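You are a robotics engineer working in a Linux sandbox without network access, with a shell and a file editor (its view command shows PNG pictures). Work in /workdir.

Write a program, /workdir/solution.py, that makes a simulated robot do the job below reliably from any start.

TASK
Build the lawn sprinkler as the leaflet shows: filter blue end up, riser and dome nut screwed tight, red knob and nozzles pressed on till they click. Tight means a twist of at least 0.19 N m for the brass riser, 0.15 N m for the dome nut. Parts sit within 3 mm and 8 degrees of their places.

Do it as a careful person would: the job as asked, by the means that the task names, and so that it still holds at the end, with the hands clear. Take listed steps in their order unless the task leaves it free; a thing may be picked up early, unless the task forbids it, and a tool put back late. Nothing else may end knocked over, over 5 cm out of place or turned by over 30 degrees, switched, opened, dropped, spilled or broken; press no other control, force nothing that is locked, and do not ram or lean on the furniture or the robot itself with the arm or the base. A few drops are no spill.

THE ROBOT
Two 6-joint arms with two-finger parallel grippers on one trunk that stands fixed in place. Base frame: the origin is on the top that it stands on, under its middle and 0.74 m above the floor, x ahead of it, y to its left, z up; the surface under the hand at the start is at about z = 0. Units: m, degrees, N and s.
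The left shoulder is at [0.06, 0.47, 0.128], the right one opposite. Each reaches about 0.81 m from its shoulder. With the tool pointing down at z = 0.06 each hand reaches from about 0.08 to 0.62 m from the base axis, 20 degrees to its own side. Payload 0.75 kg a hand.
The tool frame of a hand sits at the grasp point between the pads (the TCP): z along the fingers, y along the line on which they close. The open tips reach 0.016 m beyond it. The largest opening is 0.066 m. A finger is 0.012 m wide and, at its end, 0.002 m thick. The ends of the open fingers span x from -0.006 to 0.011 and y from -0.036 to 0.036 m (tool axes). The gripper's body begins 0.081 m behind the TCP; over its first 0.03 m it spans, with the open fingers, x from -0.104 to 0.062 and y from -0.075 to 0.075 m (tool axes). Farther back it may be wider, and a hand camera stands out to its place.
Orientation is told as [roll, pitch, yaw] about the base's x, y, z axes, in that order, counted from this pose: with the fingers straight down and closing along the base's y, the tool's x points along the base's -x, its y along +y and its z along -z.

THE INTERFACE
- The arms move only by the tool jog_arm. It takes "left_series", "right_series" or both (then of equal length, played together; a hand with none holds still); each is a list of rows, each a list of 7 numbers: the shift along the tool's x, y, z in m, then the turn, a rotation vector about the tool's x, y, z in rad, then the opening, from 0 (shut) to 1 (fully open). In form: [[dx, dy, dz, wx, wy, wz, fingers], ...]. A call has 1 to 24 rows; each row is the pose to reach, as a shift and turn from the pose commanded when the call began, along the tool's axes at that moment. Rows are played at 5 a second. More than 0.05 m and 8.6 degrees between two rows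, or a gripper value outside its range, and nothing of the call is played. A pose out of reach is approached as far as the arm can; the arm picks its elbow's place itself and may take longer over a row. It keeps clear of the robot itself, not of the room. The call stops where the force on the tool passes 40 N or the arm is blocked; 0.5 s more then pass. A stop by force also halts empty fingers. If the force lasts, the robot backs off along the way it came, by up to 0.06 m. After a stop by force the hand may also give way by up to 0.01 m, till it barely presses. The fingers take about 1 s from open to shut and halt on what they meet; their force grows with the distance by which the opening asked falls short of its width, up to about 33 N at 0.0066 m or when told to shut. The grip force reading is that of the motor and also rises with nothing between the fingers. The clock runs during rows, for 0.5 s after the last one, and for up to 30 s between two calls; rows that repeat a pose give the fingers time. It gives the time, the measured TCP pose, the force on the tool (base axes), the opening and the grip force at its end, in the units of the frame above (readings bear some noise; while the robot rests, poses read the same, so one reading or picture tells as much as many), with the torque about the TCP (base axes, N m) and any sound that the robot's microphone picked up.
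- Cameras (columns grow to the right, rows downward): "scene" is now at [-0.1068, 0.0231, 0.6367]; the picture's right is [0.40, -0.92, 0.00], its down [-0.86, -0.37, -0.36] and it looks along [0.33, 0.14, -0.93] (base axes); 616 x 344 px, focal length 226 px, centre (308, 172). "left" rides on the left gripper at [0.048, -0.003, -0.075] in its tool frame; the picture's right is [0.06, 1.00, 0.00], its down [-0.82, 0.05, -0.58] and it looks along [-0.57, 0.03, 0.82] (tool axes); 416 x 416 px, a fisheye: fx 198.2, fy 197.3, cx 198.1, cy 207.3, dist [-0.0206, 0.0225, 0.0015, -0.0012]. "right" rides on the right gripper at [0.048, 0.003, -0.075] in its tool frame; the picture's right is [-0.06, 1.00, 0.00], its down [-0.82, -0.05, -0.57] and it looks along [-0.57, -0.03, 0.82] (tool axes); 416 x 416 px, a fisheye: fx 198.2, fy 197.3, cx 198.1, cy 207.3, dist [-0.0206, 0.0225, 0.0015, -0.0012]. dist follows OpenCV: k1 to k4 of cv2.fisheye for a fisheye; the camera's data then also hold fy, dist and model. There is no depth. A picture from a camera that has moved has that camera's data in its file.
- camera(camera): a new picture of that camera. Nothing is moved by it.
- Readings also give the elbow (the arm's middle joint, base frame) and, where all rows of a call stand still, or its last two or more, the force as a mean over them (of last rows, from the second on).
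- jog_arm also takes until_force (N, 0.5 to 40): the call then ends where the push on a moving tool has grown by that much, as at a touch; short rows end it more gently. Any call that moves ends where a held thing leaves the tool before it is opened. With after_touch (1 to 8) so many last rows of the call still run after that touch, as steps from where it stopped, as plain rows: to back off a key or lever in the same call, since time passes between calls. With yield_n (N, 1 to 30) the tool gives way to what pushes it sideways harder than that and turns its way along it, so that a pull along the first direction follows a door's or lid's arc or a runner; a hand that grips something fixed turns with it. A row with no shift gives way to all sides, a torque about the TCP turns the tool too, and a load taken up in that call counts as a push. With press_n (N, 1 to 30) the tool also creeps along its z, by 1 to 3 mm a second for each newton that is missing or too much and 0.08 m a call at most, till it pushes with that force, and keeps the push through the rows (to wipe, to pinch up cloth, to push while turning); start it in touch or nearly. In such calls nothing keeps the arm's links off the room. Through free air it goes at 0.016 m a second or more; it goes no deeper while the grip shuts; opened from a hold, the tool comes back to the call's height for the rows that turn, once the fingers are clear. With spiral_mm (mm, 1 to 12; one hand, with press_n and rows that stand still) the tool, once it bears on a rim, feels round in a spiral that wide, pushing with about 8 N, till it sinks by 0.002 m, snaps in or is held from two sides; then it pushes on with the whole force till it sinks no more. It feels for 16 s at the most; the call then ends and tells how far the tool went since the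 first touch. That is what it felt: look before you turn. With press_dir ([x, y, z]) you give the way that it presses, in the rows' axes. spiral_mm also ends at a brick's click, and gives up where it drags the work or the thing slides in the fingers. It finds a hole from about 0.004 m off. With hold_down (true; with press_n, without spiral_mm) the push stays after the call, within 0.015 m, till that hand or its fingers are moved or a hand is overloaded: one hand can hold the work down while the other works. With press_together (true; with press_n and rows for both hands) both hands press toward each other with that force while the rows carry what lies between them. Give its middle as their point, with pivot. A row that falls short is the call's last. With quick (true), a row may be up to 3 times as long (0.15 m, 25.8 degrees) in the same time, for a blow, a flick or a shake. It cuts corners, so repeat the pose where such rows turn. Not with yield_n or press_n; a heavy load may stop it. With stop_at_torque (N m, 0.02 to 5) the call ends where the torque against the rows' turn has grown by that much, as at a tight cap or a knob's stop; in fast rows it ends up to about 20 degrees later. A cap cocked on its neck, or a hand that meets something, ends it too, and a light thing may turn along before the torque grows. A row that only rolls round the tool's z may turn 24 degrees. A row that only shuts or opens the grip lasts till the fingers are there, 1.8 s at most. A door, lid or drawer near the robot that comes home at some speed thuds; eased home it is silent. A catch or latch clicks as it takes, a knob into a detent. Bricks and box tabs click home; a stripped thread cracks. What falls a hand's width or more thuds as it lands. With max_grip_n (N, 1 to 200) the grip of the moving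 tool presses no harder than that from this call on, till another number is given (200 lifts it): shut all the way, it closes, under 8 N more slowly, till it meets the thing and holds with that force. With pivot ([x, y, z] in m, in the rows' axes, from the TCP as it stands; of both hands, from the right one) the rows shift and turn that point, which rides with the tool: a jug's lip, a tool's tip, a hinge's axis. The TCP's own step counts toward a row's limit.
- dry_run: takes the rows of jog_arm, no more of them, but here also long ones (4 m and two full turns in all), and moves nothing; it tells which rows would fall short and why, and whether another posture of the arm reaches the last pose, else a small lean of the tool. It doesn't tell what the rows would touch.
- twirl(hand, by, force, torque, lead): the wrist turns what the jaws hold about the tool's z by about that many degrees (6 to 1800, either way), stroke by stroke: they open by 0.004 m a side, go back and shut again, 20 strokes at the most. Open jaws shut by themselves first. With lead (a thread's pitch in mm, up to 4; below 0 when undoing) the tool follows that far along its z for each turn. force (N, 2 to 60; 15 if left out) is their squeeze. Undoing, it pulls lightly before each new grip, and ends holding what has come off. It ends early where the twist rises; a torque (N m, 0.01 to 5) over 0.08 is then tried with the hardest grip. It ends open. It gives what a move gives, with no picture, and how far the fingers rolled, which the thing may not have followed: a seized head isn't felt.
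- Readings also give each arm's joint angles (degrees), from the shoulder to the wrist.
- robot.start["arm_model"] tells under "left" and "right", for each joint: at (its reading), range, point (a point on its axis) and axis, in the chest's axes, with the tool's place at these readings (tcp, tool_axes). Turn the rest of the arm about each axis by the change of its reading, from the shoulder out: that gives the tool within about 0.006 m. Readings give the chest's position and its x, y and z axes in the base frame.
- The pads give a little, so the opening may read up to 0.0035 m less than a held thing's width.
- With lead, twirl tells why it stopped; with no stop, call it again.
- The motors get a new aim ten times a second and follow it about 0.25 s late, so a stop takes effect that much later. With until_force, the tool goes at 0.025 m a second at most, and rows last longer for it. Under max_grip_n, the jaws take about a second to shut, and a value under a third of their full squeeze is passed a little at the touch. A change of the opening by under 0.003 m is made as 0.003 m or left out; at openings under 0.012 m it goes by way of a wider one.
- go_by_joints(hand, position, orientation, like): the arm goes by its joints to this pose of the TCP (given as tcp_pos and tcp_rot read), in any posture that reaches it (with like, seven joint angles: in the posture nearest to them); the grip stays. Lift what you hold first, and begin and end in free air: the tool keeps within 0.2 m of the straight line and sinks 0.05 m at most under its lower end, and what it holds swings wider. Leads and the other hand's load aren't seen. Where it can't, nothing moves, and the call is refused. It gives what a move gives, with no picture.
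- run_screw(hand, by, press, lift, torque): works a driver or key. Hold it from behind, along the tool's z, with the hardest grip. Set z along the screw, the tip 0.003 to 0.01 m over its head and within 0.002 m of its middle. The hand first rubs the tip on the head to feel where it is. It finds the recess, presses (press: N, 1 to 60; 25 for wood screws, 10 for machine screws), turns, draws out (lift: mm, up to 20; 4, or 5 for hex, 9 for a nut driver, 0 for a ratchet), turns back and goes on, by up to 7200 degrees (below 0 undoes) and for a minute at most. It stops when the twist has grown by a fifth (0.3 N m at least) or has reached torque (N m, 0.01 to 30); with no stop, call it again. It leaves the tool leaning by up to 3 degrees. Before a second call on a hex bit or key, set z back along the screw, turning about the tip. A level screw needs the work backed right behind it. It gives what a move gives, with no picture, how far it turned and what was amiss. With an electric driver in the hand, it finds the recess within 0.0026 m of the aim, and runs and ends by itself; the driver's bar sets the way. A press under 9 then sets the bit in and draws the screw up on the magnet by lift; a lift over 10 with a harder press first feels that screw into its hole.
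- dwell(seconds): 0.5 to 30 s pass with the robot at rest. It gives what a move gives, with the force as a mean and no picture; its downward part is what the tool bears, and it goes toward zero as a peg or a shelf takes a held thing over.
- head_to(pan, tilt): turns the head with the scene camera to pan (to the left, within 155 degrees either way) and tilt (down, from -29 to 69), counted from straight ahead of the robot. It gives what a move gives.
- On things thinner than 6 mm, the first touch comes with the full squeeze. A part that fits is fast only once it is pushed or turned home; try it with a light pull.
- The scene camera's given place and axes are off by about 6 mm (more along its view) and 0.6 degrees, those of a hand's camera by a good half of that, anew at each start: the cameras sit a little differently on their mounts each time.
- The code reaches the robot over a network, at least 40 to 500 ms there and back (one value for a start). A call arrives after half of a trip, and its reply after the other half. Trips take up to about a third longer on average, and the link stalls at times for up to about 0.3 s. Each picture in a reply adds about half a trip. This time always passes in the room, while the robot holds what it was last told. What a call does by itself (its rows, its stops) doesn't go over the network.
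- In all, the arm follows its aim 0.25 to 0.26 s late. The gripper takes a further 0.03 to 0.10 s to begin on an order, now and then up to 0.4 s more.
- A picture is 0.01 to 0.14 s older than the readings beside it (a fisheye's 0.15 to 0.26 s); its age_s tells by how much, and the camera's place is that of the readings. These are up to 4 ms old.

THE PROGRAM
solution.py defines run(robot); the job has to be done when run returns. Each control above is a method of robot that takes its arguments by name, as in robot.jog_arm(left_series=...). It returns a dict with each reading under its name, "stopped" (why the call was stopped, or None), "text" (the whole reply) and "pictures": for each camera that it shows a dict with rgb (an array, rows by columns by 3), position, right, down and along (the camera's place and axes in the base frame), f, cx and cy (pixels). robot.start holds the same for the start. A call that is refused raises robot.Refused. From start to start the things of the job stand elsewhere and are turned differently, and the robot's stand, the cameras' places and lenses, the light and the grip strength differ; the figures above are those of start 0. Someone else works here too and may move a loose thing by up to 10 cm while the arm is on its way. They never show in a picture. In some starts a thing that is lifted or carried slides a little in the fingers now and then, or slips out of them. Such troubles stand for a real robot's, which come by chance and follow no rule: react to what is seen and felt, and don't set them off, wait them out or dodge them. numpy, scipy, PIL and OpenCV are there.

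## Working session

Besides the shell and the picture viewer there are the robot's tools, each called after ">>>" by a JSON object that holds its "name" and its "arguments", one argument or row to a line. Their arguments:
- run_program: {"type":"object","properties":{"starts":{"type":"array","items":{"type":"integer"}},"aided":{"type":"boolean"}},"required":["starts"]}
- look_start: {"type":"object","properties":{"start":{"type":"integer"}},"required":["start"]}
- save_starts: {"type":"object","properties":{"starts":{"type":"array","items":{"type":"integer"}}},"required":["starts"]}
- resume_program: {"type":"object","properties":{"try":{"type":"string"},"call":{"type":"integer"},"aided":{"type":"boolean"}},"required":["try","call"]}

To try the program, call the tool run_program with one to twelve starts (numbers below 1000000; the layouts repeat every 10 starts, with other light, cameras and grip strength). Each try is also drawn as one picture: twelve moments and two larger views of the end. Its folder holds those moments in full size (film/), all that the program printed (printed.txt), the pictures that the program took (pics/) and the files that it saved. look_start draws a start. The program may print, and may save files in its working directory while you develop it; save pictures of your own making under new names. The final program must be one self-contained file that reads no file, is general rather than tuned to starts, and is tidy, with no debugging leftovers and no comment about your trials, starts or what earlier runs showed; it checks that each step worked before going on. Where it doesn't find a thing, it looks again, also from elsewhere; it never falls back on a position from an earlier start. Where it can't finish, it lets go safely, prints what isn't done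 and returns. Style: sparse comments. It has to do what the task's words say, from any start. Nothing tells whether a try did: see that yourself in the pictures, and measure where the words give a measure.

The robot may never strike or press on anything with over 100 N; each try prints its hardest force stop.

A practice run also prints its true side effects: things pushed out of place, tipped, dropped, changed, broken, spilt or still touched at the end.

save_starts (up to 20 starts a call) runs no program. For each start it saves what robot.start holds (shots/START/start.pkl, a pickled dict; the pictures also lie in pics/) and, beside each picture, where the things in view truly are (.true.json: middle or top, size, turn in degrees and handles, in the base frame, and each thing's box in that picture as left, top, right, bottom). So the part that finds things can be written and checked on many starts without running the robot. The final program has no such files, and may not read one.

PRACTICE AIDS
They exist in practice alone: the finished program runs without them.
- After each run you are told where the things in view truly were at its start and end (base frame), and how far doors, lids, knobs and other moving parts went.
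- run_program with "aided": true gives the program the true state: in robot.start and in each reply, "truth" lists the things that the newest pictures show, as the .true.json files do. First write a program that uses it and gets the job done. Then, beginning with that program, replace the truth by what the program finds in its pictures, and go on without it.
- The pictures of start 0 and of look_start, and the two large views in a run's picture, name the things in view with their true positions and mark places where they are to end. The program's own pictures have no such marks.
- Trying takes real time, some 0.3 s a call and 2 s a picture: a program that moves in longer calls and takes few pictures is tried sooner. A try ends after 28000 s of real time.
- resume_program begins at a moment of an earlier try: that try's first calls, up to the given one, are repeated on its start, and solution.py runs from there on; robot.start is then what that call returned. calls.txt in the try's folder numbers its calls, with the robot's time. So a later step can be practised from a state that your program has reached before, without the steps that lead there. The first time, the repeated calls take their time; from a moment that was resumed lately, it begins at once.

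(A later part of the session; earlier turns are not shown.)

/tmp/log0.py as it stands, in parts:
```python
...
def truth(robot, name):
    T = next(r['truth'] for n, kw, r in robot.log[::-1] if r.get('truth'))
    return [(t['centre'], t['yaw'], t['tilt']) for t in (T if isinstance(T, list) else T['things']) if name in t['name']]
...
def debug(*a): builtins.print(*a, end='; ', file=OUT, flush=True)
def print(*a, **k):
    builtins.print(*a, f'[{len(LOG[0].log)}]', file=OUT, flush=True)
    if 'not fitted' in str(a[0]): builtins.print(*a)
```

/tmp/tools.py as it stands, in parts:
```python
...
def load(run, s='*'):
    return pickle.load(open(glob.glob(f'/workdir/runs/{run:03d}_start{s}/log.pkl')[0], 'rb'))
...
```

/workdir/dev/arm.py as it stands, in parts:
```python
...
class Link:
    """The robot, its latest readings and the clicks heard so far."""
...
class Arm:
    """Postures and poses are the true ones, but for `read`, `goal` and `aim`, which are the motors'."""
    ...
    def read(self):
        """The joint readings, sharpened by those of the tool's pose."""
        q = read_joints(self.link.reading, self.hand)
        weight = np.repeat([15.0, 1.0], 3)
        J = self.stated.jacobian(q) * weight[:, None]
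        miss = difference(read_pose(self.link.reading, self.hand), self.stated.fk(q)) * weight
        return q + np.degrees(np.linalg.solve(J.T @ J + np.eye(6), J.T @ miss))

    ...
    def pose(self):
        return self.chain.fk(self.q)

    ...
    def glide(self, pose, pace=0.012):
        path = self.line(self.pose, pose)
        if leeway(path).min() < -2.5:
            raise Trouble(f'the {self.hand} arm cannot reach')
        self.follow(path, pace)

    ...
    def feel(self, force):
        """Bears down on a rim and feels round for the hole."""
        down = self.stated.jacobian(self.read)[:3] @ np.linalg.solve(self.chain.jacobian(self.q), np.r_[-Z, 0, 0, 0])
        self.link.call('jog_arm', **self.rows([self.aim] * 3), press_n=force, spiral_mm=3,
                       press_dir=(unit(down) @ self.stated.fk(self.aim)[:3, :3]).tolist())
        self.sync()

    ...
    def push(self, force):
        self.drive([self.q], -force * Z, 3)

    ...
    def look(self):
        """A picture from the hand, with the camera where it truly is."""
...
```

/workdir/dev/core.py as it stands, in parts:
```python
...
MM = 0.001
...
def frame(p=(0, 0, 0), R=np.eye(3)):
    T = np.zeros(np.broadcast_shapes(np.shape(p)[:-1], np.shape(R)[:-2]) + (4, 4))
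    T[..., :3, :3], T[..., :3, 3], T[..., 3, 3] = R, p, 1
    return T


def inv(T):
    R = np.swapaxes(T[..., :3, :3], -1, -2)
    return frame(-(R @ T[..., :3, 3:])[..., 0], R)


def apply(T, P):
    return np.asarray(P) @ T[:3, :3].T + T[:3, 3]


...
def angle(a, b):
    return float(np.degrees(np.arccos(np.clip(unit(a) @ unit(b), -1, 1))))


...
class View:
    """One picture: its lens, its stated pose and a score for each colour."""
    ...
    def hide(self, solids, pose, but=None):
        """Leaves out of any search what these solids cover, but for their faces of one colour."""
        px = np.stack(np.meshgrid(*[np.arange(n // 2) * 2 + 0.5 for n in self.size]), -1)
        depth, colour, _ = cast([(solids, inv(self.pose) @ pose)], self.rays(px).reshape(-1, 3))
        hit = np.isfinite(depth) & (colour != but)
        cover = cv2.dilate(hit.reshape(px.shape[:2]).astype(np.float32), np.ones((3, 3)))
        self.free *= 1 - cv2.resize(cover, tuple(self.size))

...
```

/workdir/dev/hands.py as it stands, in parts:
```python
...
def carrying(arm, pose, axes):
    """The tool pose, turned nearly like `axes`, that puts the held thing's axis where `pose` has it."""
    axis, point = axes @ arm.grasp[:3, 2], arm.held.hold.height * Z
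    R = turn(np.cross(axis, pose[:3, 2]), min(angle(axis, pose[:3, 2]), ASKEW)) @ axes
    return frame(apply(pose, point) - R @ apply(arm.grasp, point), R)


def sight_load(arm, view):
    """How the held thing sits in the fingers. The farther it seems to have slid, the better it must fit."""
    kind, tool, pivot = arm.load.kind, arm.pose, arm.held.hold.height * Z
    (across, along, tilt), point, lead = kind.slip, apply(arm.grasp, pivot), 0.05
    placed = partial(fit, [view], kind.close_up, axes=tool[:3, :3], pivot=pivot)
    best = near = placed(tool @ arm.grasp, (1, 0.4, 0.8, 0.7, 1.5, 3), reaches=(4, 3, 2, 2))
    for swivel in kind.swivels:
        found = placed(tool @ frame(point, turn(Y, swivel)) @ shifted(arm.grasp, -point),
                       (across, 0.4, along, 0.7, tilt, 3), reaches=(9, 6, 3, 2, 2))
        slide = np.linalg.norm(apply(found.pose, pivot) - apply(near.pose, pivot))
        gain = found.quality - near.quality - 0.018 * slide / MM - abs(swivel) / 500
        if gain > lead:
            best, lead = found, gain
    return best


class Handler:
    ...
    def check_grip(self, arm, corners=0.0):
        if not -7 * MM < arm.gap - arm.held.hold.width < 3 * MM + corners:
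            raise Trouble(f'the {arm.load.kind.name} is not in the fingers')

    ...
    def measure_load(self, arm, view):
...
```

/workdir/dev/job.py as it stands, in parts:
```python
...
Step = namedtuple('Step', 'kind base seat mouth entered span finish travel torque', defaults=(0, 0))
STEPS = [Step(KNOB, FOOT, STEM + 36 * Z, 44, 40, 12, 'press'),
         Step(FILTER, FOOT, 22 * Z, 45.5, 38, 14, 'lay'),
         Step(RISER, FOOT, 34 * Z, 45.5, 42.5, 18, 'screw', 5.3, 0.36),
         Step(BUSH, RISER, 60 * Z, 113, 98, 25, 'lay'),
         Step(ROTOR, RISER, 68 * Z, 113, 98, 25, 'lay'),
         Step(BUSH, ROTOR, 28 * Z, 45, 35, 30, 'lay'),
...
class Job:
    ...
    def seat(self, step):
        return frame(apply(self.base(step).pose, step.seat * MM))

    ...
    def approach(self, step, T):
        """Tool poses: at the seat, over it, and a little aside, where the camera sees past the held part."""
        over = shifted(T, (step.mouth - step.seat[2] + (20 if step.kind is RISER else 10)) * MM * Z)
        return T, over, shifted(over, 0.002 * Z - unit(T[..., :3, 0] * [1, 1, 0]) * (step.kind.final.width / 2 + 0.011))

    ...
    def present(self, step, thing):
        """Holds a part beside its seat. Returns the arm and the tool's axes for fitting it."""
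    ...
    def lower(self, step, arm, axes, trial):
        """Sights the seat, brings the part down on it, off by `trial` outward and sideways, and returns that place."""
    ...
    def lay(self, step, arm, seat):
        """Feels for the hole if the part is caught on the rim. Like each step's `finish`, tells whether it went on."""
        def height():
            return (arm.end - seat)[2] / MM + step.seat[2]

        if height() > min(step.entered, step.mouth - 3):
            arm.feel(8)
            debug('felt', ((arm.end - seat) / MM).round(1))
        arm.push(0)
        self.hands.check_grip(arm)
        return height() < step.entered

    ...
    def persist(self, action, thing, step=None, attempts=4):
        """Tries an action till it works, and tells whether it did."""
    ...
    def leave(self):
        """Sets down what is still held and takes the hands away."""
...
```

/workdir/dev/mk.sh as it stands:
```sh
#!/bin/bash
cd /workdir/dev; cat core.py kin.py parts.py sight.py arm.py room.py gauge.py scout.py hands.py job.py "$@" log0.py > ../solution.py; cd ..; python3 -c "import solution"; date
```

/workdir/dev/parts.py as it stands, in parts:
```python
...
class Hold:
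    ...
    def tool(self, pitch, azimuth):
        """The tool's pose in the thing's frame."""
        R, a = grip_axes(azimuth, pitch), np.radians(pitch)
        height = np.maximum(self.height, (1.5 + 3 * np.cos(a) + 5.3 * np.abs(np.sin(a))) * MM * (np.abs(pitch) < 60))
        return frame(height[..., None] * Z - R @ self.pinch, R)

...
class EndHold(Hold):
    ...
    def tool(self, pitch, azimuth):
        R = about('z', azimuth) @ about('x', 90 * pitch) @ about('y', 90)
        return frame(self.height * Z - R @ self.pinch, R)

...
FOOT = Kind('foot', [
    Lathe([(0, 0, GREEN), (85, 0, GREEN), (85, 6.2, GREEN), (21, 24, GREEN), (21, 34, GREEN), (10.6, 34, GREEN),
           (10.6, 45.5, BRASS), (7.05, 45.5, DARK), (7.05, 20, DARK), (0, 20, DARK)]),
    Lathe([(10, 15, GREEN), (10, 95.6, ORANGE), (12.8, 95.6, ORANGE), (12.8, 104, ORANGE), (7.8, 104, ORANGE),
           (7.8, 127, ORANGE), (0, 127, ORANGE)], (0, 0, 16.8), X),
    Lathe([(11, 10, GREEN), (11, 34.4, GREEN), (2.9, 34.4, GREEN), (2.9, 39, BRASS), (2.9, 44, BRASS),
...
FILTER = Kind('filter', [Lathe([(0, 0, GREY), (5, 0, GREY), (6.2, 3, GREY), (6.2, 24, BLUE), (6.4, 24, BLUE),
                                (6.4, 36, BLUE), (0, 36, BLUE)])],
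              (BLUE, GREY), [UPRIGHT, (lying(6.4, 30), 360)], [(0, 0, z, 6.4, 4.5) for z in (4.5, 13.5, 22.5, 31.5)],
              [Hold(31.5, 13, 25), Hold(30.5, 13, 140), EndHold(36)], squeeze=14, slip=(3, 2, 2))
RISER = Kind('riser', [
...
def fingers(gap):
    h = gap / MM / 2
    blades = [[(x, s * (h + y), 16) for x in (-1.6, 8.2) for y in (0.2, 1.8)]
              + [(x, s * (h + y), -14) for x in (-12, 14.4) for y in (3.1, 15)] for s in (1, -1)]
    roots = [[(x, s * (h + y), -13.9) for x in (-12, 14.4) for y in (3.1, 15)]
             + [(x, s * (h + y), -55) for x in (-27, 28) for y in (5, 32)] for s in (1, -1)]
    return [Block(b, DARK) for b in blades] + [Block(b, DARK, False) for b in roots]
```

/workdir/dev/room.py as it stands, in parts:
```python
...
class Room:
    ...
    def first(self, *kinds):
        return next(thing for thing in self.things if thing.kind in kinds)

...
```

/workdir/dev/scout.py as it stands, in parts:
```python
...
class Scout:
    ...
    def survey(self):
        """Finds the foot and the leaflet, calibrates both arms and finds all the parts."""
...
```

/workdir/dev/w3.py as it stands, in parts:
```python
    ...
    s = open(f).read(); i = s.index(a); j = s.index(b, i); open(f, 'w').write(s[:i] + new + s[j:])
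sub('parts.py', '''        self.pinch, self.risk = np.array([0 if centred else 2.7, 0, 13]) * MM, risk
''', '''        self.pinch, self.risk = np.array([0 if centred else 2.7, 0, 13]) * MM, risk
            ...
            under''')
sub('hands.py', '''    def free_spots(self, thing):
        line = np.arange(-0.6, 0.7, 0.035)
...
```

```bash
cd /workdir/dev; export PYTHONPATH=$PYTHONPATH:.; cat > w9.py <<'EOF'
from tools import *
C = pickle.load(open('filt.pkl', 'rb'))
def pic(f):
    d = json.load(open(f'/workdir/runs/{f}.json')); d['rgb'] = cv2.imread(f'/workdir/runs/{f}.png')[:, :, ::-1]; return d
R = np.array([[-0.06, 1, 0], [-0.82, -0.05, -0.57], [-0.57, -0.03, 0.82]]).T
mount = frame([0.048, 0.003, -0.075], Rot.from_matrix(R).as_matrix())
items = [dict(pic=pic(f'065_start202/pics/{n}_right'), mount=mount, gap=0.0115, was=inv(FILTER.final.tool(0.0, 0.0)), dir=str(n)) for n in (263, 311)] + C
def load_fit(view, grasp, tilt, roll):
    pivot = 0.0315 * Z
    placed = partial(fit, [view], FILTER.solids, pivot=pivot)
    best = near = placed(grasp, (1, 0.4, 0.8, roll, min(tilt, 1.5), 3), reaches=(4, 3, 2, 2))
    found = placed(grasp, (3, 0.4, 2, roll, tilt, 3), reaches=(9, 6, 3, 2, 2))
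    slide = np.linalg.norm(apply(found.pose, pivot) - apply(near.pose, pivot))
    return found if found.quality - near.quality - 0.018 * slide / MM > 0.05 else near
for o in items:
    v = View(o['pic']); v.pose = o['mount']; v.clutter = [(fingers(o['gap']), inv(o['mount']))]; v.hide(fingers(o['gap']), np.eye(4))
    s = o['dir'][-3:] + (f" true {o['truth']['tilt']}" if 'truth' in o else '')
    for tilt, roll in ((2, 0.7), (0.3, 0.3)):
        f = load_fit(v, o['was'], tilt, roll)
        s += f" | {angle(f.pose[:3, 2], o['was'][:3, 2]):.0f} {((f.pose - o['was'])[:3, 3] / MM).round(1)} {f.quality:.2f}"
    print(s)
EOF
python3 w9.py
```

```text
263 | 0 [1.6 0.1 0.4] 0.90 | 0 [1.5 0.2 0.3] 0.89
311 | 4 [ 6.2 -0.3 -8.9] 0.88 | 0 [ 4.8  0.2 -9.4] 0.83
t25 true 1 | 1 [ 0.2  0.3 -0.2] 0.93 | 0 [-0.1  0.2 -1. ] 0.92
t31 true 1 | 0 [ 0.2 -0.1 -0.2] 0.92 | 0 [ 0.2 -0.  -0.2] 0.92
t32 true 0 | 1 [-0.3  0.2 -2.4] 0.90 | 0 [ 0.   0.1 -2.1] 0.91
t33 true 1 | 1 [-1.   0.2  0.6] 0.46 | 0 [-0.5  0.1  0.9] 0.48
t34 true 0 | 2 [-1.2 -0.   0.1] 0.93 | 0 [-0.6 -0.   0.4] 0.93
t37 true 0 | 2 [ 0.4  0.  -0.6] 0.96 | 0 [-0.4  0.2 -0.7] 0.96
t39 true 1 | 0 [-0.1  0.1  0.3] 0.92 | 0 [-0.1  0.1  0.3] 0.92
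t46 true 0 | 0 [-0.7 -0.1 -2. ] 0.93 | 0 [-0.6 -0.1 -2. ] 0.93
t40 true 0 | 1 [-1.2 -0.7 -0.2] 0.95 | 1 [-0.9 -0.8 -0.1] 0.95
t41 true 1 | 0 [ 0.1  0.  -0.8] 0.96 | 0 [-0.   0.  -0.9] 0.96
t42 true 0 | 1 [-0.5  0.  -1.2] 0.92 | 0 [-0.   0.  -0.8] 0.91
t43 true 1 | 1 [0.4 0.1 0.1] 0.95 | 0 [ 0.2 -0.2 -0. ] 0.94
t45 true 0 | 1 [-1.5  0.5  1. ] 0.92 | 1 [-1.2  0.3  1.3] 0.91
t47 true 0 | 1 [ 0.1  0.  -0.8] 0.82 | 0 [-0.1  0.4 -1. ] 0.80
t48 true 1 | 1 [-0.1 -0.3 -1.9] 0.93 | 0 [-0.2 -0.1 -1.8] 0.93
t49 true 0 | 0 [-0.2  0.   1. ] 0.83 | 0 [-0.1  0.   1. ] 0.83
t49 true 0 | 0 [ 0.5  0.1 -1. ] 0.97 | 0 [ 0.6  0.1 -1. ] 0.97
t49 true 2 | 0 [ 0.8  0.2 -2. ] 0.89 | 0 [ 0.6  0.2 -1.7] 0.91
t50 true 0 | 1 [-1.1  0.1 -0.8] 0.93 | 0 [-0.9 -0.2 -0.4] 0.91
t53 true 1 | 1 [-0.3 -0.1 -0. ] 0.95 | 0 [-0.  -0.1  0.1] 0.95
t56 true 0 | 1 [-0.5  0.1 -0. ] 0.89 | 0 [-0.1 -0.   0.1] 0.91
t57 true 0 | 2 [-0.8 -0.8 -2. ] 0.94 | 0 [-0.2 -0.3 -1.6] 0.92
t58 true 0 | 2 [-2.5 -0.   0.4] 0.47 | 0 [-1.7 -0.   1.2] 0.48
t59 true 0 | 1 [-0.3  0.1 -0.4] 0.96 | 0 [ 0.2  0.  -0.2] 0.96
t60 true 0 | 1 [-0.5  0.2 -0.1] 0.98 | 1 [-0.3  0.2  0. ] 0.98
t61 true 0 | 0 [ 0.  -0.1  0.3] 0.78 | 0 [ 0.  -0.1  0.3] 0.78
t61 true 2 | 0 [-0.4 -0.2  0.6] 0.81 | 0 [-0.3 -0.1  0.4] 0.85
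t61 true 1 | 0 [-0.3 -0.  -0.4] 0.81 | 0 [-0.4 -0.  -0.4] 0.81
t62 true 0 | 2 [-2.2 -0.2 -1. ] 0.94 | 0 [-1.2  0.  -0.6] 0.93
t64 true 0 | 2 [-0.6 -0.3 -1.2] 0.92 | 0 [ 0.1 -0.2 -0.9] 0.89
t59 true 1 | 0 [-0.   0.1 -0.1] 0.97 | 0 [-0.   0.1 -0.1] 0.97
t65 true 0 | 1 [-2.6 -0.4 -0.4] 0.91 | 0 [-2.4 -0.5  0.5] 0.93
t66 true 0 | 1 [-1.2 -0.  -1.8] 0.95 | 0 [-0.7 -0.1 -1.6] 0.94
t66 true 1 | 1 [-0.7 -0.  -0.2] 0.93 | 0 [-0.1 -0.2  0. ] 0.93
t67 true 1 | 1 [-0.6 -0.3 -0.9] 0.88 | 0 [-0.8  0.  -0.9] 0.90
t68 true 0 | 0 [-0.5 -0.1 -1.1] 0.95 | 0 [-0.6 -0.1 -1.1] 0.95
t69 true 1 | 0 [ 0.1 -0.1 -0.5] 0.97 | 0 [-0.  -0.1 -0.6] 0.97
t70 true 0 | 1 [-0.1 -0.6 -1.1] 0.94 | 1 [ 0.1 -0.6 -0.5] 0.92
t66 true 0 | 1 [ 0.4 -0.1 -2.3] 0.96 | 0 [ 0.7 -0.  -1.9] 0.93
t76 true 0 | 0 [ 0.4 -0.3 -2. ] 0.95 | 0 [ 0.5 -0.2 -2. ] 0.95
104 true 1 | 0 [ 0.5  0.  -0. ] 0.87 | 0 [ 0.7 -0.  -0. ] 0.87
101 true 0 | 0 [ 0.1 -0.  -0.7] 0.85 | 0 [ 0.  -0.  -0.5] 0.84
130 true 1 | 1 [-1.  -0.3 -0.9] 0.97 | 0 [-0.7 -0.1 -0.5] 0.96
132 true 1 | 1 [-2.  -0.3 -0.4] 0.87 | 0 [-1.8 -0.  -0.3] 0.88
133 true 0 | 0 [ 1.1  0.1 -0.3] 0.96 | 0 [ 1.1 -0.1 -0.2] 0.95
134 true 0 | 3 [-1.4 -0.  -0.2] 0.89 | 0 [-0.2 -0.   0.1] 0.81
134 true 9 | 2 [ 1.  -0.6 -1.3] 0.73 | 1 [ 1.3 -0.4 -4.4] 0.84
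134 true 11 | 4 [ 2.3 -1.5 -4.3] 0.86 | 1 [ 0.1 -0.6 -3.2] 0.79
134 true 10 | 3 [ 2.  -1.1 -1.9] 0.82 | 1 [ 0.8 -0.5 -2.7] 0.78
135 true 1 | 0 [-0.6 -0.2 -0.1] 0.96 | 0 [-0.8 -0.2 -0.3] 0.97
136 true 0 | 1 [-0.2  0.  -1.1] 0.91 | 0 [ 0.  -0.1 -0.9] 0.92
137 true 1 | 2 [-1.4 -0.3 -1.5] 0.91 | 0 [-0.7 -0.1 -1. ] 0.89
138 true 1 | 2 [-1.5 -0.1 -0.5] 0.95 | 0 [-0.9 -0.1 -0. ] 0.95
139 true 0 | 0 [0.6 0.1 1. ] 0.99 | 0 [0.7 0.1 1. ] 0.98
120 true 0 | 0 [-0.2 -0.   0.9] 0.94 | 0 [-0.2  0.   0.9] 0.94
124 true 0 | 3 [-1.3 -0.3 -0.6] 0.83 | 0 [-0.2 -0.2 -0.4] 0.79
132 true 1 | 0 [-0.7 -0.1  0.1] 0.82 | 0 [-0.7  0.1  0.3] 0.80
133 true 0 | 0 [ 0.2 -0.1 -0.8] 0.96 | 0 [ 0.1 -0.2 -0.8] 0.95
135 true 0 | 0 [ 0.5  0.3 -0.2] 0.91 | 0 [ 0.4  0.1 -0.3] 0.91
138 true 0 | 2 [-1.4 -0.1 -0.6] 0.97 | 0 [-0.8 -0.1 -0.2] 0.96
165 true 1 | 0 [-0.6  0.1  0.2] 0.98 | 0 [-0.8 -0.1  0.6] 0.93
166 true 0 | 1 [-0.8 -0.2 -0.9] 0.95 | 0 [-0.3 -0.1 -0.6] 0.95
175 true 0 | 3 [-0.9  0.4 -4.1] 0.90 | 0 [-0.4  0.3 -1.1] 0.83
179 true 1 | 0 [-0.1 -0.1  0.8] 0.94 | 0 [-0.  -0.1  0.9] 0.94
179 true 1 | 0 [-0.4 -0.1  0.6] 0.83 | 0 [-0.4 -0.1  0.6] 0.83
170 true 1 | 1 [-0.4 -0.4 -0.1] 0.97 | 0 [-0.2 -0.1  0.2] 0.95
175 true 0 | 2 [-1.5 -0.1 -1.1] 0.94 | 0 [-0.9  0.  -0. ] 0.83
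179 true 1 | 0 [ 1.  -0.1 -1.2] 0.92 | 0 [ 1.3 -0.1 -1.1] 0.93
```

```bash
cd /workdir/runs/065_start202; awk '$1>=215 && $1<=365' calls.txt | awk '{printf "%s:%s%s ", $1, $2, ($4=="jog_arm"?"":"("$4")")}'; echo; ls pics | awk -F_ '$1>=200 && $1<=380' | grep png | tr '\n' ' '
```

```text
215:458.2(camera) 216:460.5 217:460.7(camera) 218:462.6 219:463.7 220:464.8 221:465.9 222:466.9 223:468.0 224:470.4 225:472.7 226:475.9 227:476.1(camera) 228:478.1 229:479.3 230:480.4 231:481.5 232:482.6 233:483.7 234:484.7 235:485.8 236:486.9 237:488.1 238:489.5 239:490.6 240:492.1 241:493.9 242:496.0 243:497.4 244:499.2 245:500.4 246:501.6 247:502.7 248:503.8 249:504.9 250:506.0 251:507.2 252:508.9 253:509.9 254:511.6 255:512.7 256:513.8 257:515.0 258:516.3 259:517.7 260:518.8 261:520.0 262:521.8 263:522.9 264:524.1 265:525.2 266:526.3 267:535.9 268:536.7(go_by_joints) 269:538.2 270:540.1 271:542.0 272:542.1(camera) 273:544.3 274:545.4 275:546.5 276:547.6 277:548.6 278:549.7 279:550.8 280:551.9 281:552.9 282:554.0 283:555.1 284:556.1 285:557.3 286:558.3 287:559.4 288:560.5 289:561.5 290:562.6 291:563.7 292:564.8 293:576.4 294:577.3(go_by_joints) 295:578.8 296:580.0 297:582.5 298:587.8 299:592.8 300:592.9(camera) 301:595.8 302:597.9 303:598.1(camera) 304:602.3 305:602.5(camera) 306:605.1 307:605.2(camera) 308:607.8 309:608.0(camera) 310:613.3 311:615.4(head_to) 312:615.6(camera) 313:618.8(head_to) 314:618.9(camera) 315:621.2(head_to) 316:621.3(camera) 317:627.5 318:627.7(camera) 319:632.4 320:638.0 321:638.1(camera) 322:643.8 323:649.3 324:649.5(camera) 325:651.8 326:652.0(camera) 327:655.0 328:655.2(camera) 329:658.6 330:658.8(camera) 331:663.3 332:663.4(camera) 333:667.7 334:674.5 335:677.8 336:678.0(camera) 337:681.4 338:686.6 339:686.8(camera) 340:691.3 341:691.5(camera) 342:697.0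 343:697.2(camera) 344:700.2 345:700.4(camera) 346:703.6 347:703.8(camera) 348:708.2 349:708.4(camera) 350:712.6 351:716.9 352:717.1(camera) 353:720.2 354:725.0 355:725.1(camera) 356:729.6 357:734.8 358:735.0(camera) 359:737.5 360:737.7(camera) 361:740.2 362:740.3(camera) 363:744.8 364:749.6 365:749.8(camera) 
220_right.png 222_right.png 232_right.png 250_right.png 253_right.png 263_right.png 311_right.png 340_left.png 344_left.png 346_left.png 348_left.png 350_left.png 353_scene.png 355_scene.png 357_scene.png 359_left.png 362_right.png 365_right.png 367_left.png 370_left.png 372_left.png 374_left.png 378_left.png 
```

```bash
cd /workdir/runs; f=$(ls -d 05[0-6]_start* | head -1); grep -n -i "filter" $f/printed.txt | cut -c1-300 | head; echo; python3 - <<'EOF'
import glob,re
for d in sorted(glob.glob('/workdir/runs/04[2-9]_start*')+glob.glob('/workdir/runs/05*_start*')+glob.glob('/workdir/runs/06*_start*')):
    try: s=open(d+'/printed.txt').read()
    except Exception: continue
    i=s.find('red knob is in place'); j=s.find('filter is in place')
    if i<0 or j<0: continue
    t=s[i:j]
    m=re.findall(r'(left|felt) \[([^\]]*)\]',t)
    if not m: continue
    o=[(a[0],[float(x) for x in b.split()]) for a,b in m]
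    if len(o)>1 or o[0][1][2]>3: print(d[-12:], ' '.join(f"{a}{v[2]+22:.0f}({(v[0]**2+v[1]**2)**.5:.0f})" for a,v in o), 'NOTHOME'*('not home' in t))
EOF
```

```text
3:the filter is in place
```

```bash
cd /workdir/runs; grep -l "left" */printed.txt | tail -5; cat ../dev/log0.py | head -80; sed -n 1,60p ../dev/tools.py
```

```text
059_start165/printed.txt
059_start169/printed.txt
061_start174/printed.txt
064_start185/printed.txt
064_start190/printed.txt
import pickle, time
class Log:
    def __init__(s, robot):
        s._r = robot; s.start = robot.start; s.Refused = robot.Refused; s.log = [('start', {}, robot.start)]; s.calls = 0
    def __getattr__(s, n):
        f = getattr(s._r, n)
        def g(**kw):
            s.calls += 1
            r = f(**kw); s.log.append((n, kw, r)); return r
        return g
    def note(s, **kw): s.log.append(('note', kw, {}))
    def save(s): pickle.dump(s.log, open('log.pkl', 'wb'))
def snapshot(robot, room, name, **more):
    robot.note(tag='state', name=name, call=robot.calls, leaflet=room.leaflet, more=more,
               arms=[dict(shoulder=a.chain.shoulder, offset=a.offset, mount=a.mount, aim=a.aim, slack=a.slack, opening=a.opening) for a in room.arms],
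               things=[dict(vars(t), kind=t.kind.name, base=None if t.base is None else room.things.index(t.base)) for t in room.things])
def run(robot):
    np.set_printoptions(precision=2, suppress=True, linewidth=180)
    robot = Log(robot); LOG.append(robot)
    try: main(robot)
    finally: robot.save()
def unplain(v):
    if isinstance(v, tuple): return np.array(v[1])
    if isinstance(v, dict): return {k: unplain(x) for k, x in v.items()}
    if isinstance(v, list): return [unplain(x) for x in v]
    return v
def restore(robot):
    st = unplain(STATE); link = Link(robot); arms = []
    robot.calls = st['call']
    kinds = {k.name: k for k in (FOOT, KNOB, FILTER, RISER, BUSH, ROTOR, NUT, NOZZLE, BOARD)}
    for hand, d in zip(('left', 'right'), st['arms']):
        link.reading = dict(robot.start, pictures={hand: dict(rgb=np.full((8, 8, 3), 99), position=[0, 0, 0], right=X, down=Y, along=Z, f=1, cx=1, cy=1)})
        a = Arm(link, hand); a.chain = Chain(d['shoulder'], a.stated.sense)
        for k in ('offset', 'mount', 'aim', 'slack', 'opening'): setattr(a, k, d[k])
        arms.append(a)
    room = Room(arms); room.leaflet = st['leaflet']
    for d in st['things']:
        t = Thing(kinds[d['kind']], d['pose']); vars(t).update({k: v for k, v in d.items() if k != 'kind'}); room.things.append(t)
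    for t in room.things: t.base = None if t.base is None else room.things[t.base]
    return link, room, Scout(link, room), st['more']
def truth(robot, name):
    T = next(r['truth'] for n, kw, r in robot.log[::-1] if r.get('truth'))
    return [(t['centre'], t['yaw'], t['tilt']) for t in (T if isinstance(T, list) else T['things']) if name in t['name']]
def show(arm, *names):
    r = arm.link.reading
    if not r.get('truth'): return
    T = r['truth'] if isinstance(r['truth'], list) else r['truth']['things']
    debug(*[(*(np.array(t['centre']) * 1000).round().astype(int).tolist(), int(t['yaw']), t['tilt']) for n in names for t in T if n in t['name'] and (t['centre'][2] > 0.02)])
import builtins
OUT = open('debug.txt', 'w') if __name__ != 'solution' else None
LOG = []
def debug(*a): builtins.print(*a, end='; ', file=OUT, flush=True)
def print(*a, **k):
    builtins.print(*a, f'[{len(LOG[0].log)}]', file=OUT, flush=True)
    if 'not fitted' in str(a[0]): builtins.print(*a)
import numpy as np, cv2, pickle, glob, json
from scipy.spatial.transform import Rotation as Rot
from scipy.optimize import least_squares
def load(run, s='*'):
    return pickle.load(open(glob.glob(f'/workdir/runs/{run:03d}_start{s}/log.pkl')[0], 'rb'))
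def grid(ims, n, path='/tmp/a.png'):
    ims = list(ims)
    h = max(i.shape[0] for i in ims); w = max(i.shape[1] for i in ims)
    ims = [cv2.copyMakeBorder(i, 0, h - i.shape[0], 0, w - i.shape[1], cv2.BORDER_CONSTANT) for i in ims]
    while len(ims) % n: ims.append(ims[0] * 0)
    g = np.vstack([np.hstack(ims[i:i + n]) for i in range(0, len(ims), n)])
    cv2.imwrite(path, g[:, :, ::-1])
def up(im, k): return cv2.resize(np.ascontiguousarray(im), None, fx=k, fy=k, interpolation=cv2.INTER_CUBIC)
from core import *
def draw(view, items, k=4, box=None, idx=None, reach=None, flip=True, all_edges=False):
    im = up(view.rgb.astype(np.uint8), k)
    for i in (range(len(items)) if idx is None else idx):
        if not any(s.traced for s in items[i][0]): continue
        P, px, nrm, col = outline(view, items, i)
        for q in px: cv2.circle(im, tuple(np.round(((q + 0.5) * k - 0.5) * 16).astype(int)), 14, (255, 0, 255), -1, cv2.LINE_AA, 4)
        if reach and len(px):
            off, w = find_edges(view, px, nrm, col, reach)
            for q, ww in zip(px + off[:, None] * nrm, w):
                if ww > 0.15: cv2.circle(im, tuple(np.round(((q + 0.5) * k - 0.5) * 16).astype(int)), 10, (0, 255, 255), -1, cv2.LINE_AA, 4)
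    if box: im = im[box[1] * k:box[3] * k, box[0] * k:box[2] * k]
    return im[::-1, ::-1] if flip else im
def devfit(views, make, x0, reaches=(12, 8, 5, 3, 2, 2), prior=None, scale=None, verbose=False):
    """make(x) -> for each view a list of items. Geometry may depend on x: residual = distance of edge points to new outline."""
    from scipy.spatial import cKDTree
    x = np.array(x0, float)
    for reach in reaches:
        obs = []
        for v, items in zip(views, make(x)):
            for i in range(len(items)):
                if not any(s.traced for s in items[i][0]): continue
                P, px, nrm, col = outline(v, items, i)
                if len(px) == 0: continue
                off, w = find_edges(v, px, nrm, col, reach)
                ok = w > 0.15
                obs.append((views.index(v), i, px[ok], nrm[ok], off[ok], w[ok], P[ok], items[i]))
        def raw(v, item):
            solids, T = item; P = []; D = []
            for s in solids:
                if s.traced:
                    A = T @ s.T; p, d = s.contour(inv(A)[:3, 3], 2.0 * np.linalg.norm(apply(A, s.centre)) / v.f[0]); P.append(apply(A, p)); D.append(d @ A[:3, :3].T)
            return np.vstack(P), np.vstack(D)
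        def res(y):
            M = make(y); out = []
            for vi, i, px, nrm, off, w, P0, _ in obs:
                P, D = raw(views[vi], M[vi][i])
                j = cKDTree(P).query(P0)[1]
                Q = P[j] + D[j] * ((P0 - P[j]) * D[j]).sum(1, keepdims=True)
                out.append(((views[vi].project(Q) - px) * nrm).sum(1) - off)
            return np.concatenate(out)
        r0 = res(x); W = np.concatenate([o[5] for o in obs])
        J = np.column_stack([np.clip((res(x + np.eye(len(x))[k] * 0.02) - r0) / 0.02, -8, 8) for k in range(len(x))])
        dx = np.zeros(len(x)); pw = np.full(len(x), 1e-3) if prior is None else 1 / np.array(prior, float) ** 2
        for it in range(8):
            r = r0 + J @ dx; c = max(0.35, reach / (2 + 2 * it))
            w = W / (1 + (r / c) ** 2)
```

```bash
cd /workdir/runs; python3 - <<'EOF'
import glob,re
n=0
for d in sorted(glob.glob('/workdir/runs/04[2-9]_start*')+glob.glob('/workdir/runs/05*_start*')+glob.glob('/workdir/runs/06*_start*')):
    try: s=open(d+'/debug.txt').read()
    except Exception: continue
    i=s.find('red knob is in place'); j=s.find('filter is in place')
    if i<0 or j<0: continue
    t=s[i:j]
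    m=re.findall(r'(left|felt) \[([^\]]*)\]',t)
    if not m: continue
    n+=1
    o=[(a[0],[float(x) for x in b.split()]) for a,b in m]
    if len(o)>1 or o[0][1][2]>3: print(d[-12:].replace('start',''), ' '.join(f"{a}{v[2]+22:.0f}({(v[0]**2+v[1]**2)**.5:.0f})" for a,v in o), 'NOTHOME'*('not home' in t), end=' | ')
print(n)
EOF
```

```text
/042_31 l48(1) f19(3)  | /042_32 l47(1) f23(1)  | /042_39 l34(1)  | /043_49 l48(1) f41(5) l42(2) f22(2)  | /043_50 l47(1) f20(1)  | /043_56 l47(1) f31(3)  | /044_60 l43(1) f19(2)  | /044_61 l35(0) l34(1)  | /045_66 l47(1) f36(6) l22(0) NOTHOME | /045_70 l39(1) f19(2)  | /046_66 l48(1) f24(1)  | 051_101 l47(1) f20(3)  | 055_134 l44(1) f42(2) l44(1) f40(1) l43(1) f41(3) l43(1) f27(3)  | 055_139 l40(1) f20(2)  | 062_179 l36(1) l22(1)  | 063_170 l43(1) f20(1)  | 59
```

```bash
cd /workdir/dev; cat main.py; python3 - <<'EOF'
def sub(f, a, b):
    s = open(f).read(); assert s.count(a) == 1, (f, a, s.count(a)); open(f, 'w').write(s.replace(a, b))
sub('parts.py', "squeeze=14, slip=(3, 2, 2))", "squeeze=14, slip=(3, 2, 0.3))")
sub('hands.py', "(1, 0.4, 0.8, 0.7, 1.5, 3)", "(1, 0.4, 0.8, 0.7, min(tilt, 1.5), 3)")
sub('job.py', "Step(FILTER, FOOT, 22 * Z, 45.5, 38, 14, 'lay')", "Step(FILTER, FOOT, 22 * Z, 45.5, 30, 14, 'lay')")
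sub('job.py', '''        if height() > min(step.entered, step.mouth - 3):
            arm.feel(8)
            debug('felt', ((arm.end - seat) / MM).round(1))
        arm.push(0)
        self.hands.check_grip(arm)
''', '''        caught = height() > min(step.entered, step.mouth - 3)
        if caught:
            arm.feel(8)
            debug('felt', ((arm.end - seat) / MM).round(1))
        arm.push(0)
        if caught and step.kind is FILTER:  # held lightly, it may have slid up in the fingers instead
            self.hands.measure_load(arm, arm.look())
            debug('seen', ((arm.end - seat) / MM).round(1), truth(self.link.robot, 'filter'), truth(self.link.robot, 'foot'))
        self.hands.check_grip(arm)
''')
EOF
grep -n "def singling_out" -A16 scout.py
```

```text
def surveyed(scout):
    for _ in range(3):
        try:
            scout.survey()
            return True
        except (Trouble, ValueError) as trouble:
            print(trouble)
    return False


def main(robot):
    link = Link(robot)
    room = Room([Arm(link, hand) for hand in ('left', 'right')])
    scout, left = Scout(link, room), list(STEPS)
    if surveyed(scout):
        snapshot(robot, room, 'surveyed')
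        job = Job(link, room, scout)
        try:
            job.prepare()
            while left and job.do(left[0]):
                snapshot(robot, room, f'step{len(STEPS) - len(left)}')
                left.pop(0)
        finally:
            job.leave()
    print('not fitted: ' + ', '.join(step.kind.name for step in left) if left else 'the sprinkler is built')
45:    def singling_out(self, things, view):
46-        """The picture with the other things marked: they may hide these or look like them."""
47-        view = copy(view)
48-        view.free, view.clutter = view.free.copy(), list(view.clutter)
49-        for other in self.room.things:
50-            if other not in things:
51-                view.clutter.append((other.kind.solids, inv(view.pose) @ other.pose))
52-                if other.kind is FOOT or other.kind.colours[0] == things[0].kind.colours[0]:
53-                    view.hide(other.kind.solids, other.pose, GREEN if things[0].handled else None)
54-        return view
55-
56-    def spot(self, thing, views, centre, radius):
57-        """The thing as close pictures show it near a point, or None."""
58-        views, best, chosen = [self.singling_out([thing], view) for view in views], 0, None
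59-        ground = self.room.ground if thing.handled else None
60-        kind = thing.kind.fallen if thing.handled else thing.kind
61-        guesses = scan(views, kind, centre, radius, count=2, ground=ground)[:4]
```

```bash
cd /workdir/dev; cat > t_filter.py <<'EOF'


def main(robot):
    global TRIALS
    link = Link(robot)
    room = Room([Arm(link, hand) for hand in ('left', 'right')])
    scout = Scout(link, room)
    scout.survey()
    job = Job(link, room, scout)
    step = STEPS[1]
    job.persist(job.place_foot, job.foot)
    thing = room.first(FILTER)
    try:
        arm, axes = job.present(step, thing)
        for trial in np.array([(0, 0, 0), (3, 0, 0), (0, -3, 0), (-4, 2, 0)]) * MM:
            ok = job.lay(step, arm, job.lower(step, arm, axes, trial))
            debug(ok, '\n')
            for T in job.approach(step, carrying(arm, job.seat(step), axes))[1:]:
                arm.glide(T, 0.008)
        TRIALS = np.vstack([[(5 * MM, 5 * MM, 0)], TRIALS])
        job.present = lambda s, t, first=[1], present=job.present: (arm, axes) if first and first.pop() else present(s, t)
    except Trouble as t:
        print(t)
    job.persist(partial(job.fit_part, step, thing), thing, step, 4)
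    print('fitted', thing.fitted)
    job.leave()
EOF
./mk.sh t_filter.py
```

```text
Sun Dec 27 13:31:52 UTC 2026
```

>>> {"name": "run_program", "arguments": {
  "starts": [202,134,66,49],
  "aided": true
}}

```text
start 202: the program ran to its end; ended at 711 s after 388 calls; force stops 0; side effects: none; picture: runs/066_start202/film.png
truly, at the start (base frame, m): sprinkler foot middle [0.296, 0.021, 0.023], turned 43.0 degrees; water filter middle [0.681, -0.211, 0.018], turned -162.0 degrees; nylon bush middle [0.628, -0.181, 0.018], turned 96.0 degrees; sprinkler rotor middle [0.11, 0.235, 0.016], turned -124.0 degrees; brass riser middle [0.376, -0.125, 0.013], turned -168.0 degrees; spray nozzle middle [0.486, 0.055, 0.008], turned -156.0 degrees; spray nozzle middle [0.387, 0.159, 0.008], turned -126.0 degrees; spray nozzle middle [0.138, 0.115, 0.008], turned 35.0 degrees; dome nut middle [0.52, -0.396, 0.012], turned -43.0 degrees; flow knob middle [0.461, -0.276, 0.008], turned 24.0 degrees; parts board middle [0.622, -0.13, 0.01], turned 96.0 degrees; leaflet middle [0.176, -0.263, 0.133], turned 144.0 degrees
truly, at the end (base frame, m): sprinkler foot middle [0.296, 0.022, 0.023], turned 43.0 degrees; water filter middle [0.281, 0.007, 0.04], turned -42.0 degrees; nylon bush middle [0.628, -0.181, 0.018], turned 96.0 degrees; nylon bush middle [0.623, -0.132, 0.018], turned 96.0 degrees; sprinkler rotor middle [0.11, 0.235, 0.016], turned -124.0 degrees; brass riser middle [0.376, -0.125, 0.013], turned -168.0 degrees; spray nozzle middle [0.486, 0.055, 0.008], turned -156.0 degrees; spray nozzle middle [0.387, 0.159, 0.008], turned -126.0 degrees; spray nozzle middle [0.138, 0.115, 0.008], turned 35.0 degrees; dome nut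 middle [0.52, -0.396, 0.012], turned -43.0 degrees; flow knob middle [0.461, -0.276, 0.008], turned 24.0 degrees

start 134: the program ran to its end; ended at 816 s after 388 calls; force stops 0; side effects: none; picture: runs/066_start134/film.png
truly, at the start (base frame, m): sprinkler foot middle [0.418, 0.098, 0.023], turned 34.0 degrees; water filter middle [0.279, 0.137, 0.007], turned -26.0 degrees; nylon bush middle [0.22, -0.199, 0.018], turned 35.0 degrees; nylon bush middle [0.261, -0.17, 0.018], turned 35.0 degrees; sprinkler rotor middle [0.5, 0.338, 0.016], turned 36.0 degrees; brass riser middle [0.278, -0.008, 0.013], turned -57.0 degrees; spray nozzle middle [0.43, -0.111, 0.008], turned 7.0 degrees; spray nozzle middle [0.658, 0.294, 0.008], turned -145.0 degrees; spray nozzle middle [0.662, 0.212, 0.008], turned 27.0 degrees; dome nut middle [0.176, -0.021, 0.012], turned 37.0 degrees; flow knob middle [0.191, 0.107, 0.008], turned -102.0 degrees; parts board middle [0.263, -0.169, 0.01], turned 35.0 degrees
truly, at the end (base frame, m): sprinkler foot middle [0.418, 0.098, 0.023], turned 34.0 degrees; water filter middle [0.402, 0.086, 0.04], turned 55.0 degrees; nylon bush middle [0.22, -0.199, 0.018], turned 35.0 degrees; nylon bush middle [0.261, -0.17, 0.018], turned 35.0 degrees; sprinkler rotor middle [0.5, 0.338, 0.016], turned 36.0 degrees; brass riser middle [0.278, -0.008, 0.013], turned -40.0 degrees; spray nozzle middle [0.43, -0.111, 0.008], turned 7.0 degrees; spray nozzle middle [0.658, 0.294, 0.008], turned -145.0 degrees; spray nozzle middle [0.662, 0.212, 0.008], turned 27.0 degrees; dome nut middle [0.176, -0.021, 0.012], turned 37.0 degrees; flow knob middle [0.191, 0.107, 0.008], turned -102.0 degrees

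start 66: the program ran to its end; ended at 1555 s after 816 calls; force stops 0; side effects: none; picture: runs/066_start66/film.png
truly, at the start (base frame, m): sprinkler foot middle [0.191, 0.141, 0.023], turned -138.0 degrees; water filter middle [0.287, 0.236, 0.018], turned 124.0 degrees; nylon bush middle [0.398, 0.469, 0.018], turned -112.0 degrees; nylon bush middle [0.38, 0.423, 0.018], turned -112.0 degrees; sprinkler rotor middle [0.028, -0.174, 0.016], turned 146.0 degrees; brass riser middle [0.141, 0.334, 0.013], turned -4.0 degrees; spray nozzle middle [0.037, 0.165, 0.008], turned -126.0 degrees; spray nozzle middle [-0.019, 0.211, 0.008], turned 99.0 degrees; spray nozzle middle [0.093, -0.022, 0.008], turned -139.0 degrees; dome nut middle [0.191, 0.42, 0.012], turned -55.0 degrees; flow knob middle [0.442, 0.353, 0.008], turned 166.0 degrees; parts board middle [0.379, 0.421, 0.01], turned -112.0 degrees; leaflet middle [0.525, 0.07, 0.133], turned -151.0 degrees
truly, at the end (base frame, m): sprinkler foot middle [0.191, 0.14, 0.023], turned -138.0 degrees; water filter middle [0.207, 0.154, 0.04], turned -32.0 degrees; nylon bush middle [0.398, 0.469, 0.018], turned -112.0 degrees; nylon bush middle [0.38, 0.423, 0.018], turned -112.0 degrees; sprinkler rotor middle [0.028, -0.174, 0.016], turned 146.0 degrees; brass riser middle [0.141, 0.334, 0.013], turned -4.0 degrees; spray nozzle middle [0.037, 0.165, 0.008], turned -126.0 degrees; spray nozzle middle [-0.019, 0.211, 0.008], turned 99.0 degrees; spray nozzle middle [0.093, -0.022, 0.008], turned -139.0 degrees; dome nut middle [0.191, 0.42, 0.012], turned -55.0 degrees; flow knob middle [0.442, 0.353, 0.008], turned 166.0 degrees

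start 49: the program ran to its end; ended at 738 s after 406 calls; force stops 0; side effects: none; picture: runs/066_start49/film.png
truly, at the start (base frame, m): sprinkler foot middle [0.392, 0.111, 0.023], turned 42.0 degrees; water filter middle [0.517, -0.015, 0.018], turned -119.0 degrees; nylon bush middle [0.146, -0.129, 0.018], turned 73.0 degrees; nylon bush middle [0.161, -0.081, 0.018], turned 73.0 degrees; sprinkler rotor middle [0.479, 0.415, 0.016], turned -113.0 degrees; brass riser middle [0.149, -0.26, 0.013], turned 157.0 degrees; spray nozzle middle [0.609, 0.204, 0.008], turned 141.0 degrees; spray nozzle middle [0.315, 0.211, 0.008], turned 143.0 degrees; spray nozzle middle [0.663, 0.076, 0.008], turned 43.0 degrees; dome nut middle [0.47, 0.006, 0.012], turned -120.0 degrees; flow knob middle [0.203, 0.071, 0.008], turned 150.0 degrees; parts board middle [0.161, -0.079, 0.01], turned 73.0 degrees; leaflet middle [0.142, 0.254, 0.133], turned 37.0 degrees
truly, at the end (base frame, m): sprinkler foot middle [0.391, 0.111, 0.023], turned 42.0 degrees; water filter middle [0.375, 0.097, 0.04], turned -40.0 degrees; nylon bush middle [0.146, -0.129, 0.018], turned 73.0 degrees; nylon bush middle [0.161, -0.081, 0.018], turned 73.0 degrees; sprinkler rotor middle [0.479, 0.415, 0.016], turned -113.0 degrees; brass riser middle [0.149, -0.26, 0.013], turned 157.0 degrees; spray nozzle middle [0.315, 0.211, 0.008], turned 143.0 degrees; spray nozzle middle [0.663, 0.076, 0.008], turned 43.0 degrees; dome nut middle [0.47, 0.006, 0.012], turned -120.0 degrees; flow knob middle [0.203, 0.071, 0.008], turned 150.0 degrees
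```

```bash
cd /workdir; cp dev/final_v7.txt solution.py; for s in 202 134 66 49; do echo "== $s"; cat runs/066_start$s/debug.txt | sed -E 's/gate \[[^]]*\]; //g; s/\[\(\[0\.[0-9]+, 0\.[0-9]+, 0\.023\], [-0-9.]+, [0-9]+\)\]//g' | cut -c1-1500; echo; done
```

```text
== 202
left [-0.    0.45 -0.63 -2.23  2.97 -5.85] [279.58  10.1 ] 43.9; right [-0.01 -0.02  0.19  1.72 -0.56 -0.28] [277.81  10.13] 44.0; take filter r -45 2.3; set [ 45. -35.] up; take filter r -5 0.4; left [ 0.1  0.  -0.4]; True 
; left [ 0.6  0.9 25. ]; felt [-1.  -1.8 -4.2]; seen [ 0.3 -3.3 -2.8] [([0.28, 0.006, 0.042], -45.0, 3)] ; True 
; left [ 0.3  0.9 20.1]; felt [-0.2  1.8 -1.4]; seen [-0.1  2.6 -0.7] [([0.281, 0.007, 0.042], -46.0, 1)] ; True 
; left [ 0.2  1.2 21.5]; felt [ 3.   2.  16.7]; seen [ 4.1  0.2 21.6] [([0.277, 0.006, 0.066], -45.0, 7)] ; False 
; left [ 0.   1.2 21.4]; felt [-2.4  6.6 15.2]; seen [-2.1  9.4 17.7] [([0.277, 0.022, 0.065], -47.0, 8)] ; left [-0.2  0.9  7.8]; (281, 7, 40, -42, 0) (296, 22, 23, 43, 0); rise -0.4 0.81; fitted True [680]

== 134
left [ 0.    0.34 -0.21 -0.06  0.79 -0.76] [398.68  86.46] 34.1; right [-0.01  0.18  0.09  0.79 -0.73 -0.61] [400.43  88.82] 34.6; take filter l -45 2.5; set [31. 21.] up; take filter l 0 0.4; left [-0.5  0.3 -0.2]; True 
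; left [ 0.7 -1.  23.8]; felt [ 8.1  4.9 19.8]; seen [ 7.   5.1 22.4] [([0.41, 0.093, 0.064], 51.0, 3)] ; False 
; left [ 0.3 -0.9 22.5]; felt [-0.8 -0.4 20.2]; seen [-0.1 -1.2 21.5] [([0.402, 0.083, 0.064], 54.0, 4)] ; False 
; left [ 0.9 -0.8 22.7]; felt [ 2.3  0.1 20.3]; seen [ 2.3 -0.1 22.7] [([0.397, 0.086, 0.065], 55.0, 7)] ; False 
; left [ 0.8 -0.8 23.3]; felt [ 1.7 -1.3 21. ]; seen [ 1.3 -2.7 23.4] [([0.403, 0.092, 0.065], 55.0, 4)] ; left [ 0.5 -0.7 22.2]; felt [-0.8  0.5  5.2]; seen [-0.6 -0.4  6.3] [([0.4, 0.087, 0.047], 57.0, 7)] ; (402, 86, 40, 55, 0) (418, 98, 23, 34, 0); rise -0.2 0.75; fitted True [668]

== 66
left [ 0.01  0.49  0.01 -2.98 -1.75  1.37] [216.39 159.22] -136.9; right [ 0.   -0.19 -0.26  0.84 -0.65  5.21] [209.04 156.48] -138.2; take filter l -5 0.4; left [0.3 0.  0.1]; True 
; left [ 0.6 -1.1 22.5]; felt [ 5.8  1.5 13.1]; seen [ 6.1  2.1 23.1] [([0.209, 0.156, 0.062], 106.0, 16)] ; False 
; left [ 0.5 -1.5 24.8]; felt [-0.7 -2.6 21.3]; seen [-0.3 -1.8 23. ] [([0.202, 0.155, 0.064], 103.0, 10)] ; False 
; left [-0.6 -0.2  8.2]; felt [-0.8 -0.   8.3]; seen [-0.3 -0.5  8. ] [([0.208, 0.156, 0.05], 104.0, 10)] ; False 
; left [-0.2 -1.5 22.5]; felt [ 1.5 -0.8 17.6]; seen [ 1.4 -0.9 19.5] [([0.205, 0.147, 0.064], 105.0, 3)] ; left [ 0.3 -1.1 19.5]; felt [ 3.7  1.5 11.2]; seen [ 5.6  2.6 17.3] [([0.21, 0.157, 0.058], 106.0, 16)] ; left [ 0.2 -0.7 23.8]; felt [ 1.4 -0.7 22.5]; seen [ 2.4 -0.8 23.1] [([0.206, 0.155, 0.064], 107.0, 16)] ; left [ 0.3 -0.6 23.2]; felt [ 1.1 -0.1 21.6]; seen [ 1.8 -0.  23. ] [([0.206, 0.154, 0.064], 106.0, 16)] ; left [ 0.9 -1.2 23.8]; felt [ 1.4 -1.2 22.8]; seen [ 2.1 -1.2 23.2] [([0.205, 0.155, 0.064], 107.0, 16)] ; left [ 0.6 -1.  23.8]; felt [ 1.6 -0.7 21.2]; seen [ 2.8 -0.1 22.4] [([0.205, 0.154, 0.064], 106.0, 16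)] ; left [ 0.2 -0.5 22.9]; felt [ 0.1 -0.3 22.8]; seen [-0.  -0.2 23.1] [([0.205, 0.154, 0.064], 106.0, 16)] ; the filter does not go on [815]
set [28. 28.] up; take filter l -5 0.4; left [ 0.4 -1.2 22.9]; felt [ 3.6  0.5 12.7]; seen [ 1.8  0.5 25.6] [([0.208, 0.148, 0.065], 82.0, 9)] ; left [ 0.7 -0.4 24.1]; felt [ 2.3  0.8 10.5]; seen [ 3.1  1.7 12.3] [([0.208, 0.156, 0.051], 76.0, 14)] ; left [ 0.6 -0.7 25.1]; felt [ 3.4  1.8 14.3]; seen [ 4.1  3.  15.8] [([0.21, 0.157, 0.054], 76.0, 21)] ; left [ 0.  -0.3 24.8]; felt [-0.5 -0.9 22.5]; seen [ 0.5  0.1 24.3] [([0.205, 0.153, 0.064], 76.0, 22)] ; left [ 0.8 -1.  23.9]; felt [ 0.8 -1.9 21.9]; seen [ 1.4 -1.3 23.3] [([0.204, 0.152, 0.064], 77.0, 23)] ; left [ 0.6 -0.3 24. ]; felt [ 1.  -0.7 22.2]; seen [ 1.9 -0.7 23.5] [([0.204, 0.152, 0.064], 77.0, 24)] ; left [ 0.9 -0.8 23. ]; felt [ 3.   0.2 19.4]; seen [ 4.2  1.6 21.1] [([0.208, 0.154, 0.063], 77.0, 25)] ; the filter does not go on [1206]
set [31. 24.] up; take filter l -45 2.9; set [31. 24.] up; take filter l -5 0.4; left [-0.1 -0.4 23.4]; felt [-0.6 -0.6 15.6]; seen [-2.2  0.4 24.7] [([0.204, 0.148, 0.064], -33.0, 2)] ; left [ 0.1 -0.8  4.4]; (207, 154, 40, -32, 0) (191, 140, 23, -138, 0); rise -1.2 0.92; fitted True [1469]

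== 49
left [ 0.01  0.39 -0.36 -1.75  0.34  0.7 ] [380.09 101.09] 42.8; right [-0.02 -0.01  0.27  3.01 -2.05  1.11] [372.81 105.9 ] 43.1; take filter r -25 0.9; left [0.9 0.9 7.1]; True 
; left [ 0.2  0.3 21.4]; felt [-1.7  1.2 -2.5]; seen [-1.6  0.5 -1.8] [([0.375, 0.097, 0.041], -57.0, 1)] ; True 
; left [ 0.1  1.3 22.8]; felt [-1.2  3.  -0.6]; seen [-1.4  2.7 -0.2] [([0.376, 0.097, 0.041], -55.0, 0)] ; True 
; left [ 0.8  1.4 23.2]; felt [ 0.8  2.8 19.7]; seen [ 0.5  1.5 21.3] [([0.371, 0.096, 0.064], -57.0, 1)] ; False 
; left [-0.2  0.5 22.4]; felt [ 1.   0.3 20.1]; seen [ 0.6  0.3 22.4] [([0.376, 0.102, 0.064], -56.0, 1)] ; left [-0.1  1.1 26.7]; felt [1.4 1.9 5.6]; seen [1.3 2.2 6. ] [([0.376, 0.097, 0.046], -59.0, 1)] ; (375, 97, 40, -40, 0) (391, 111, 23, 42, 0); rise -1.5 0.81; fitted True [716]
```

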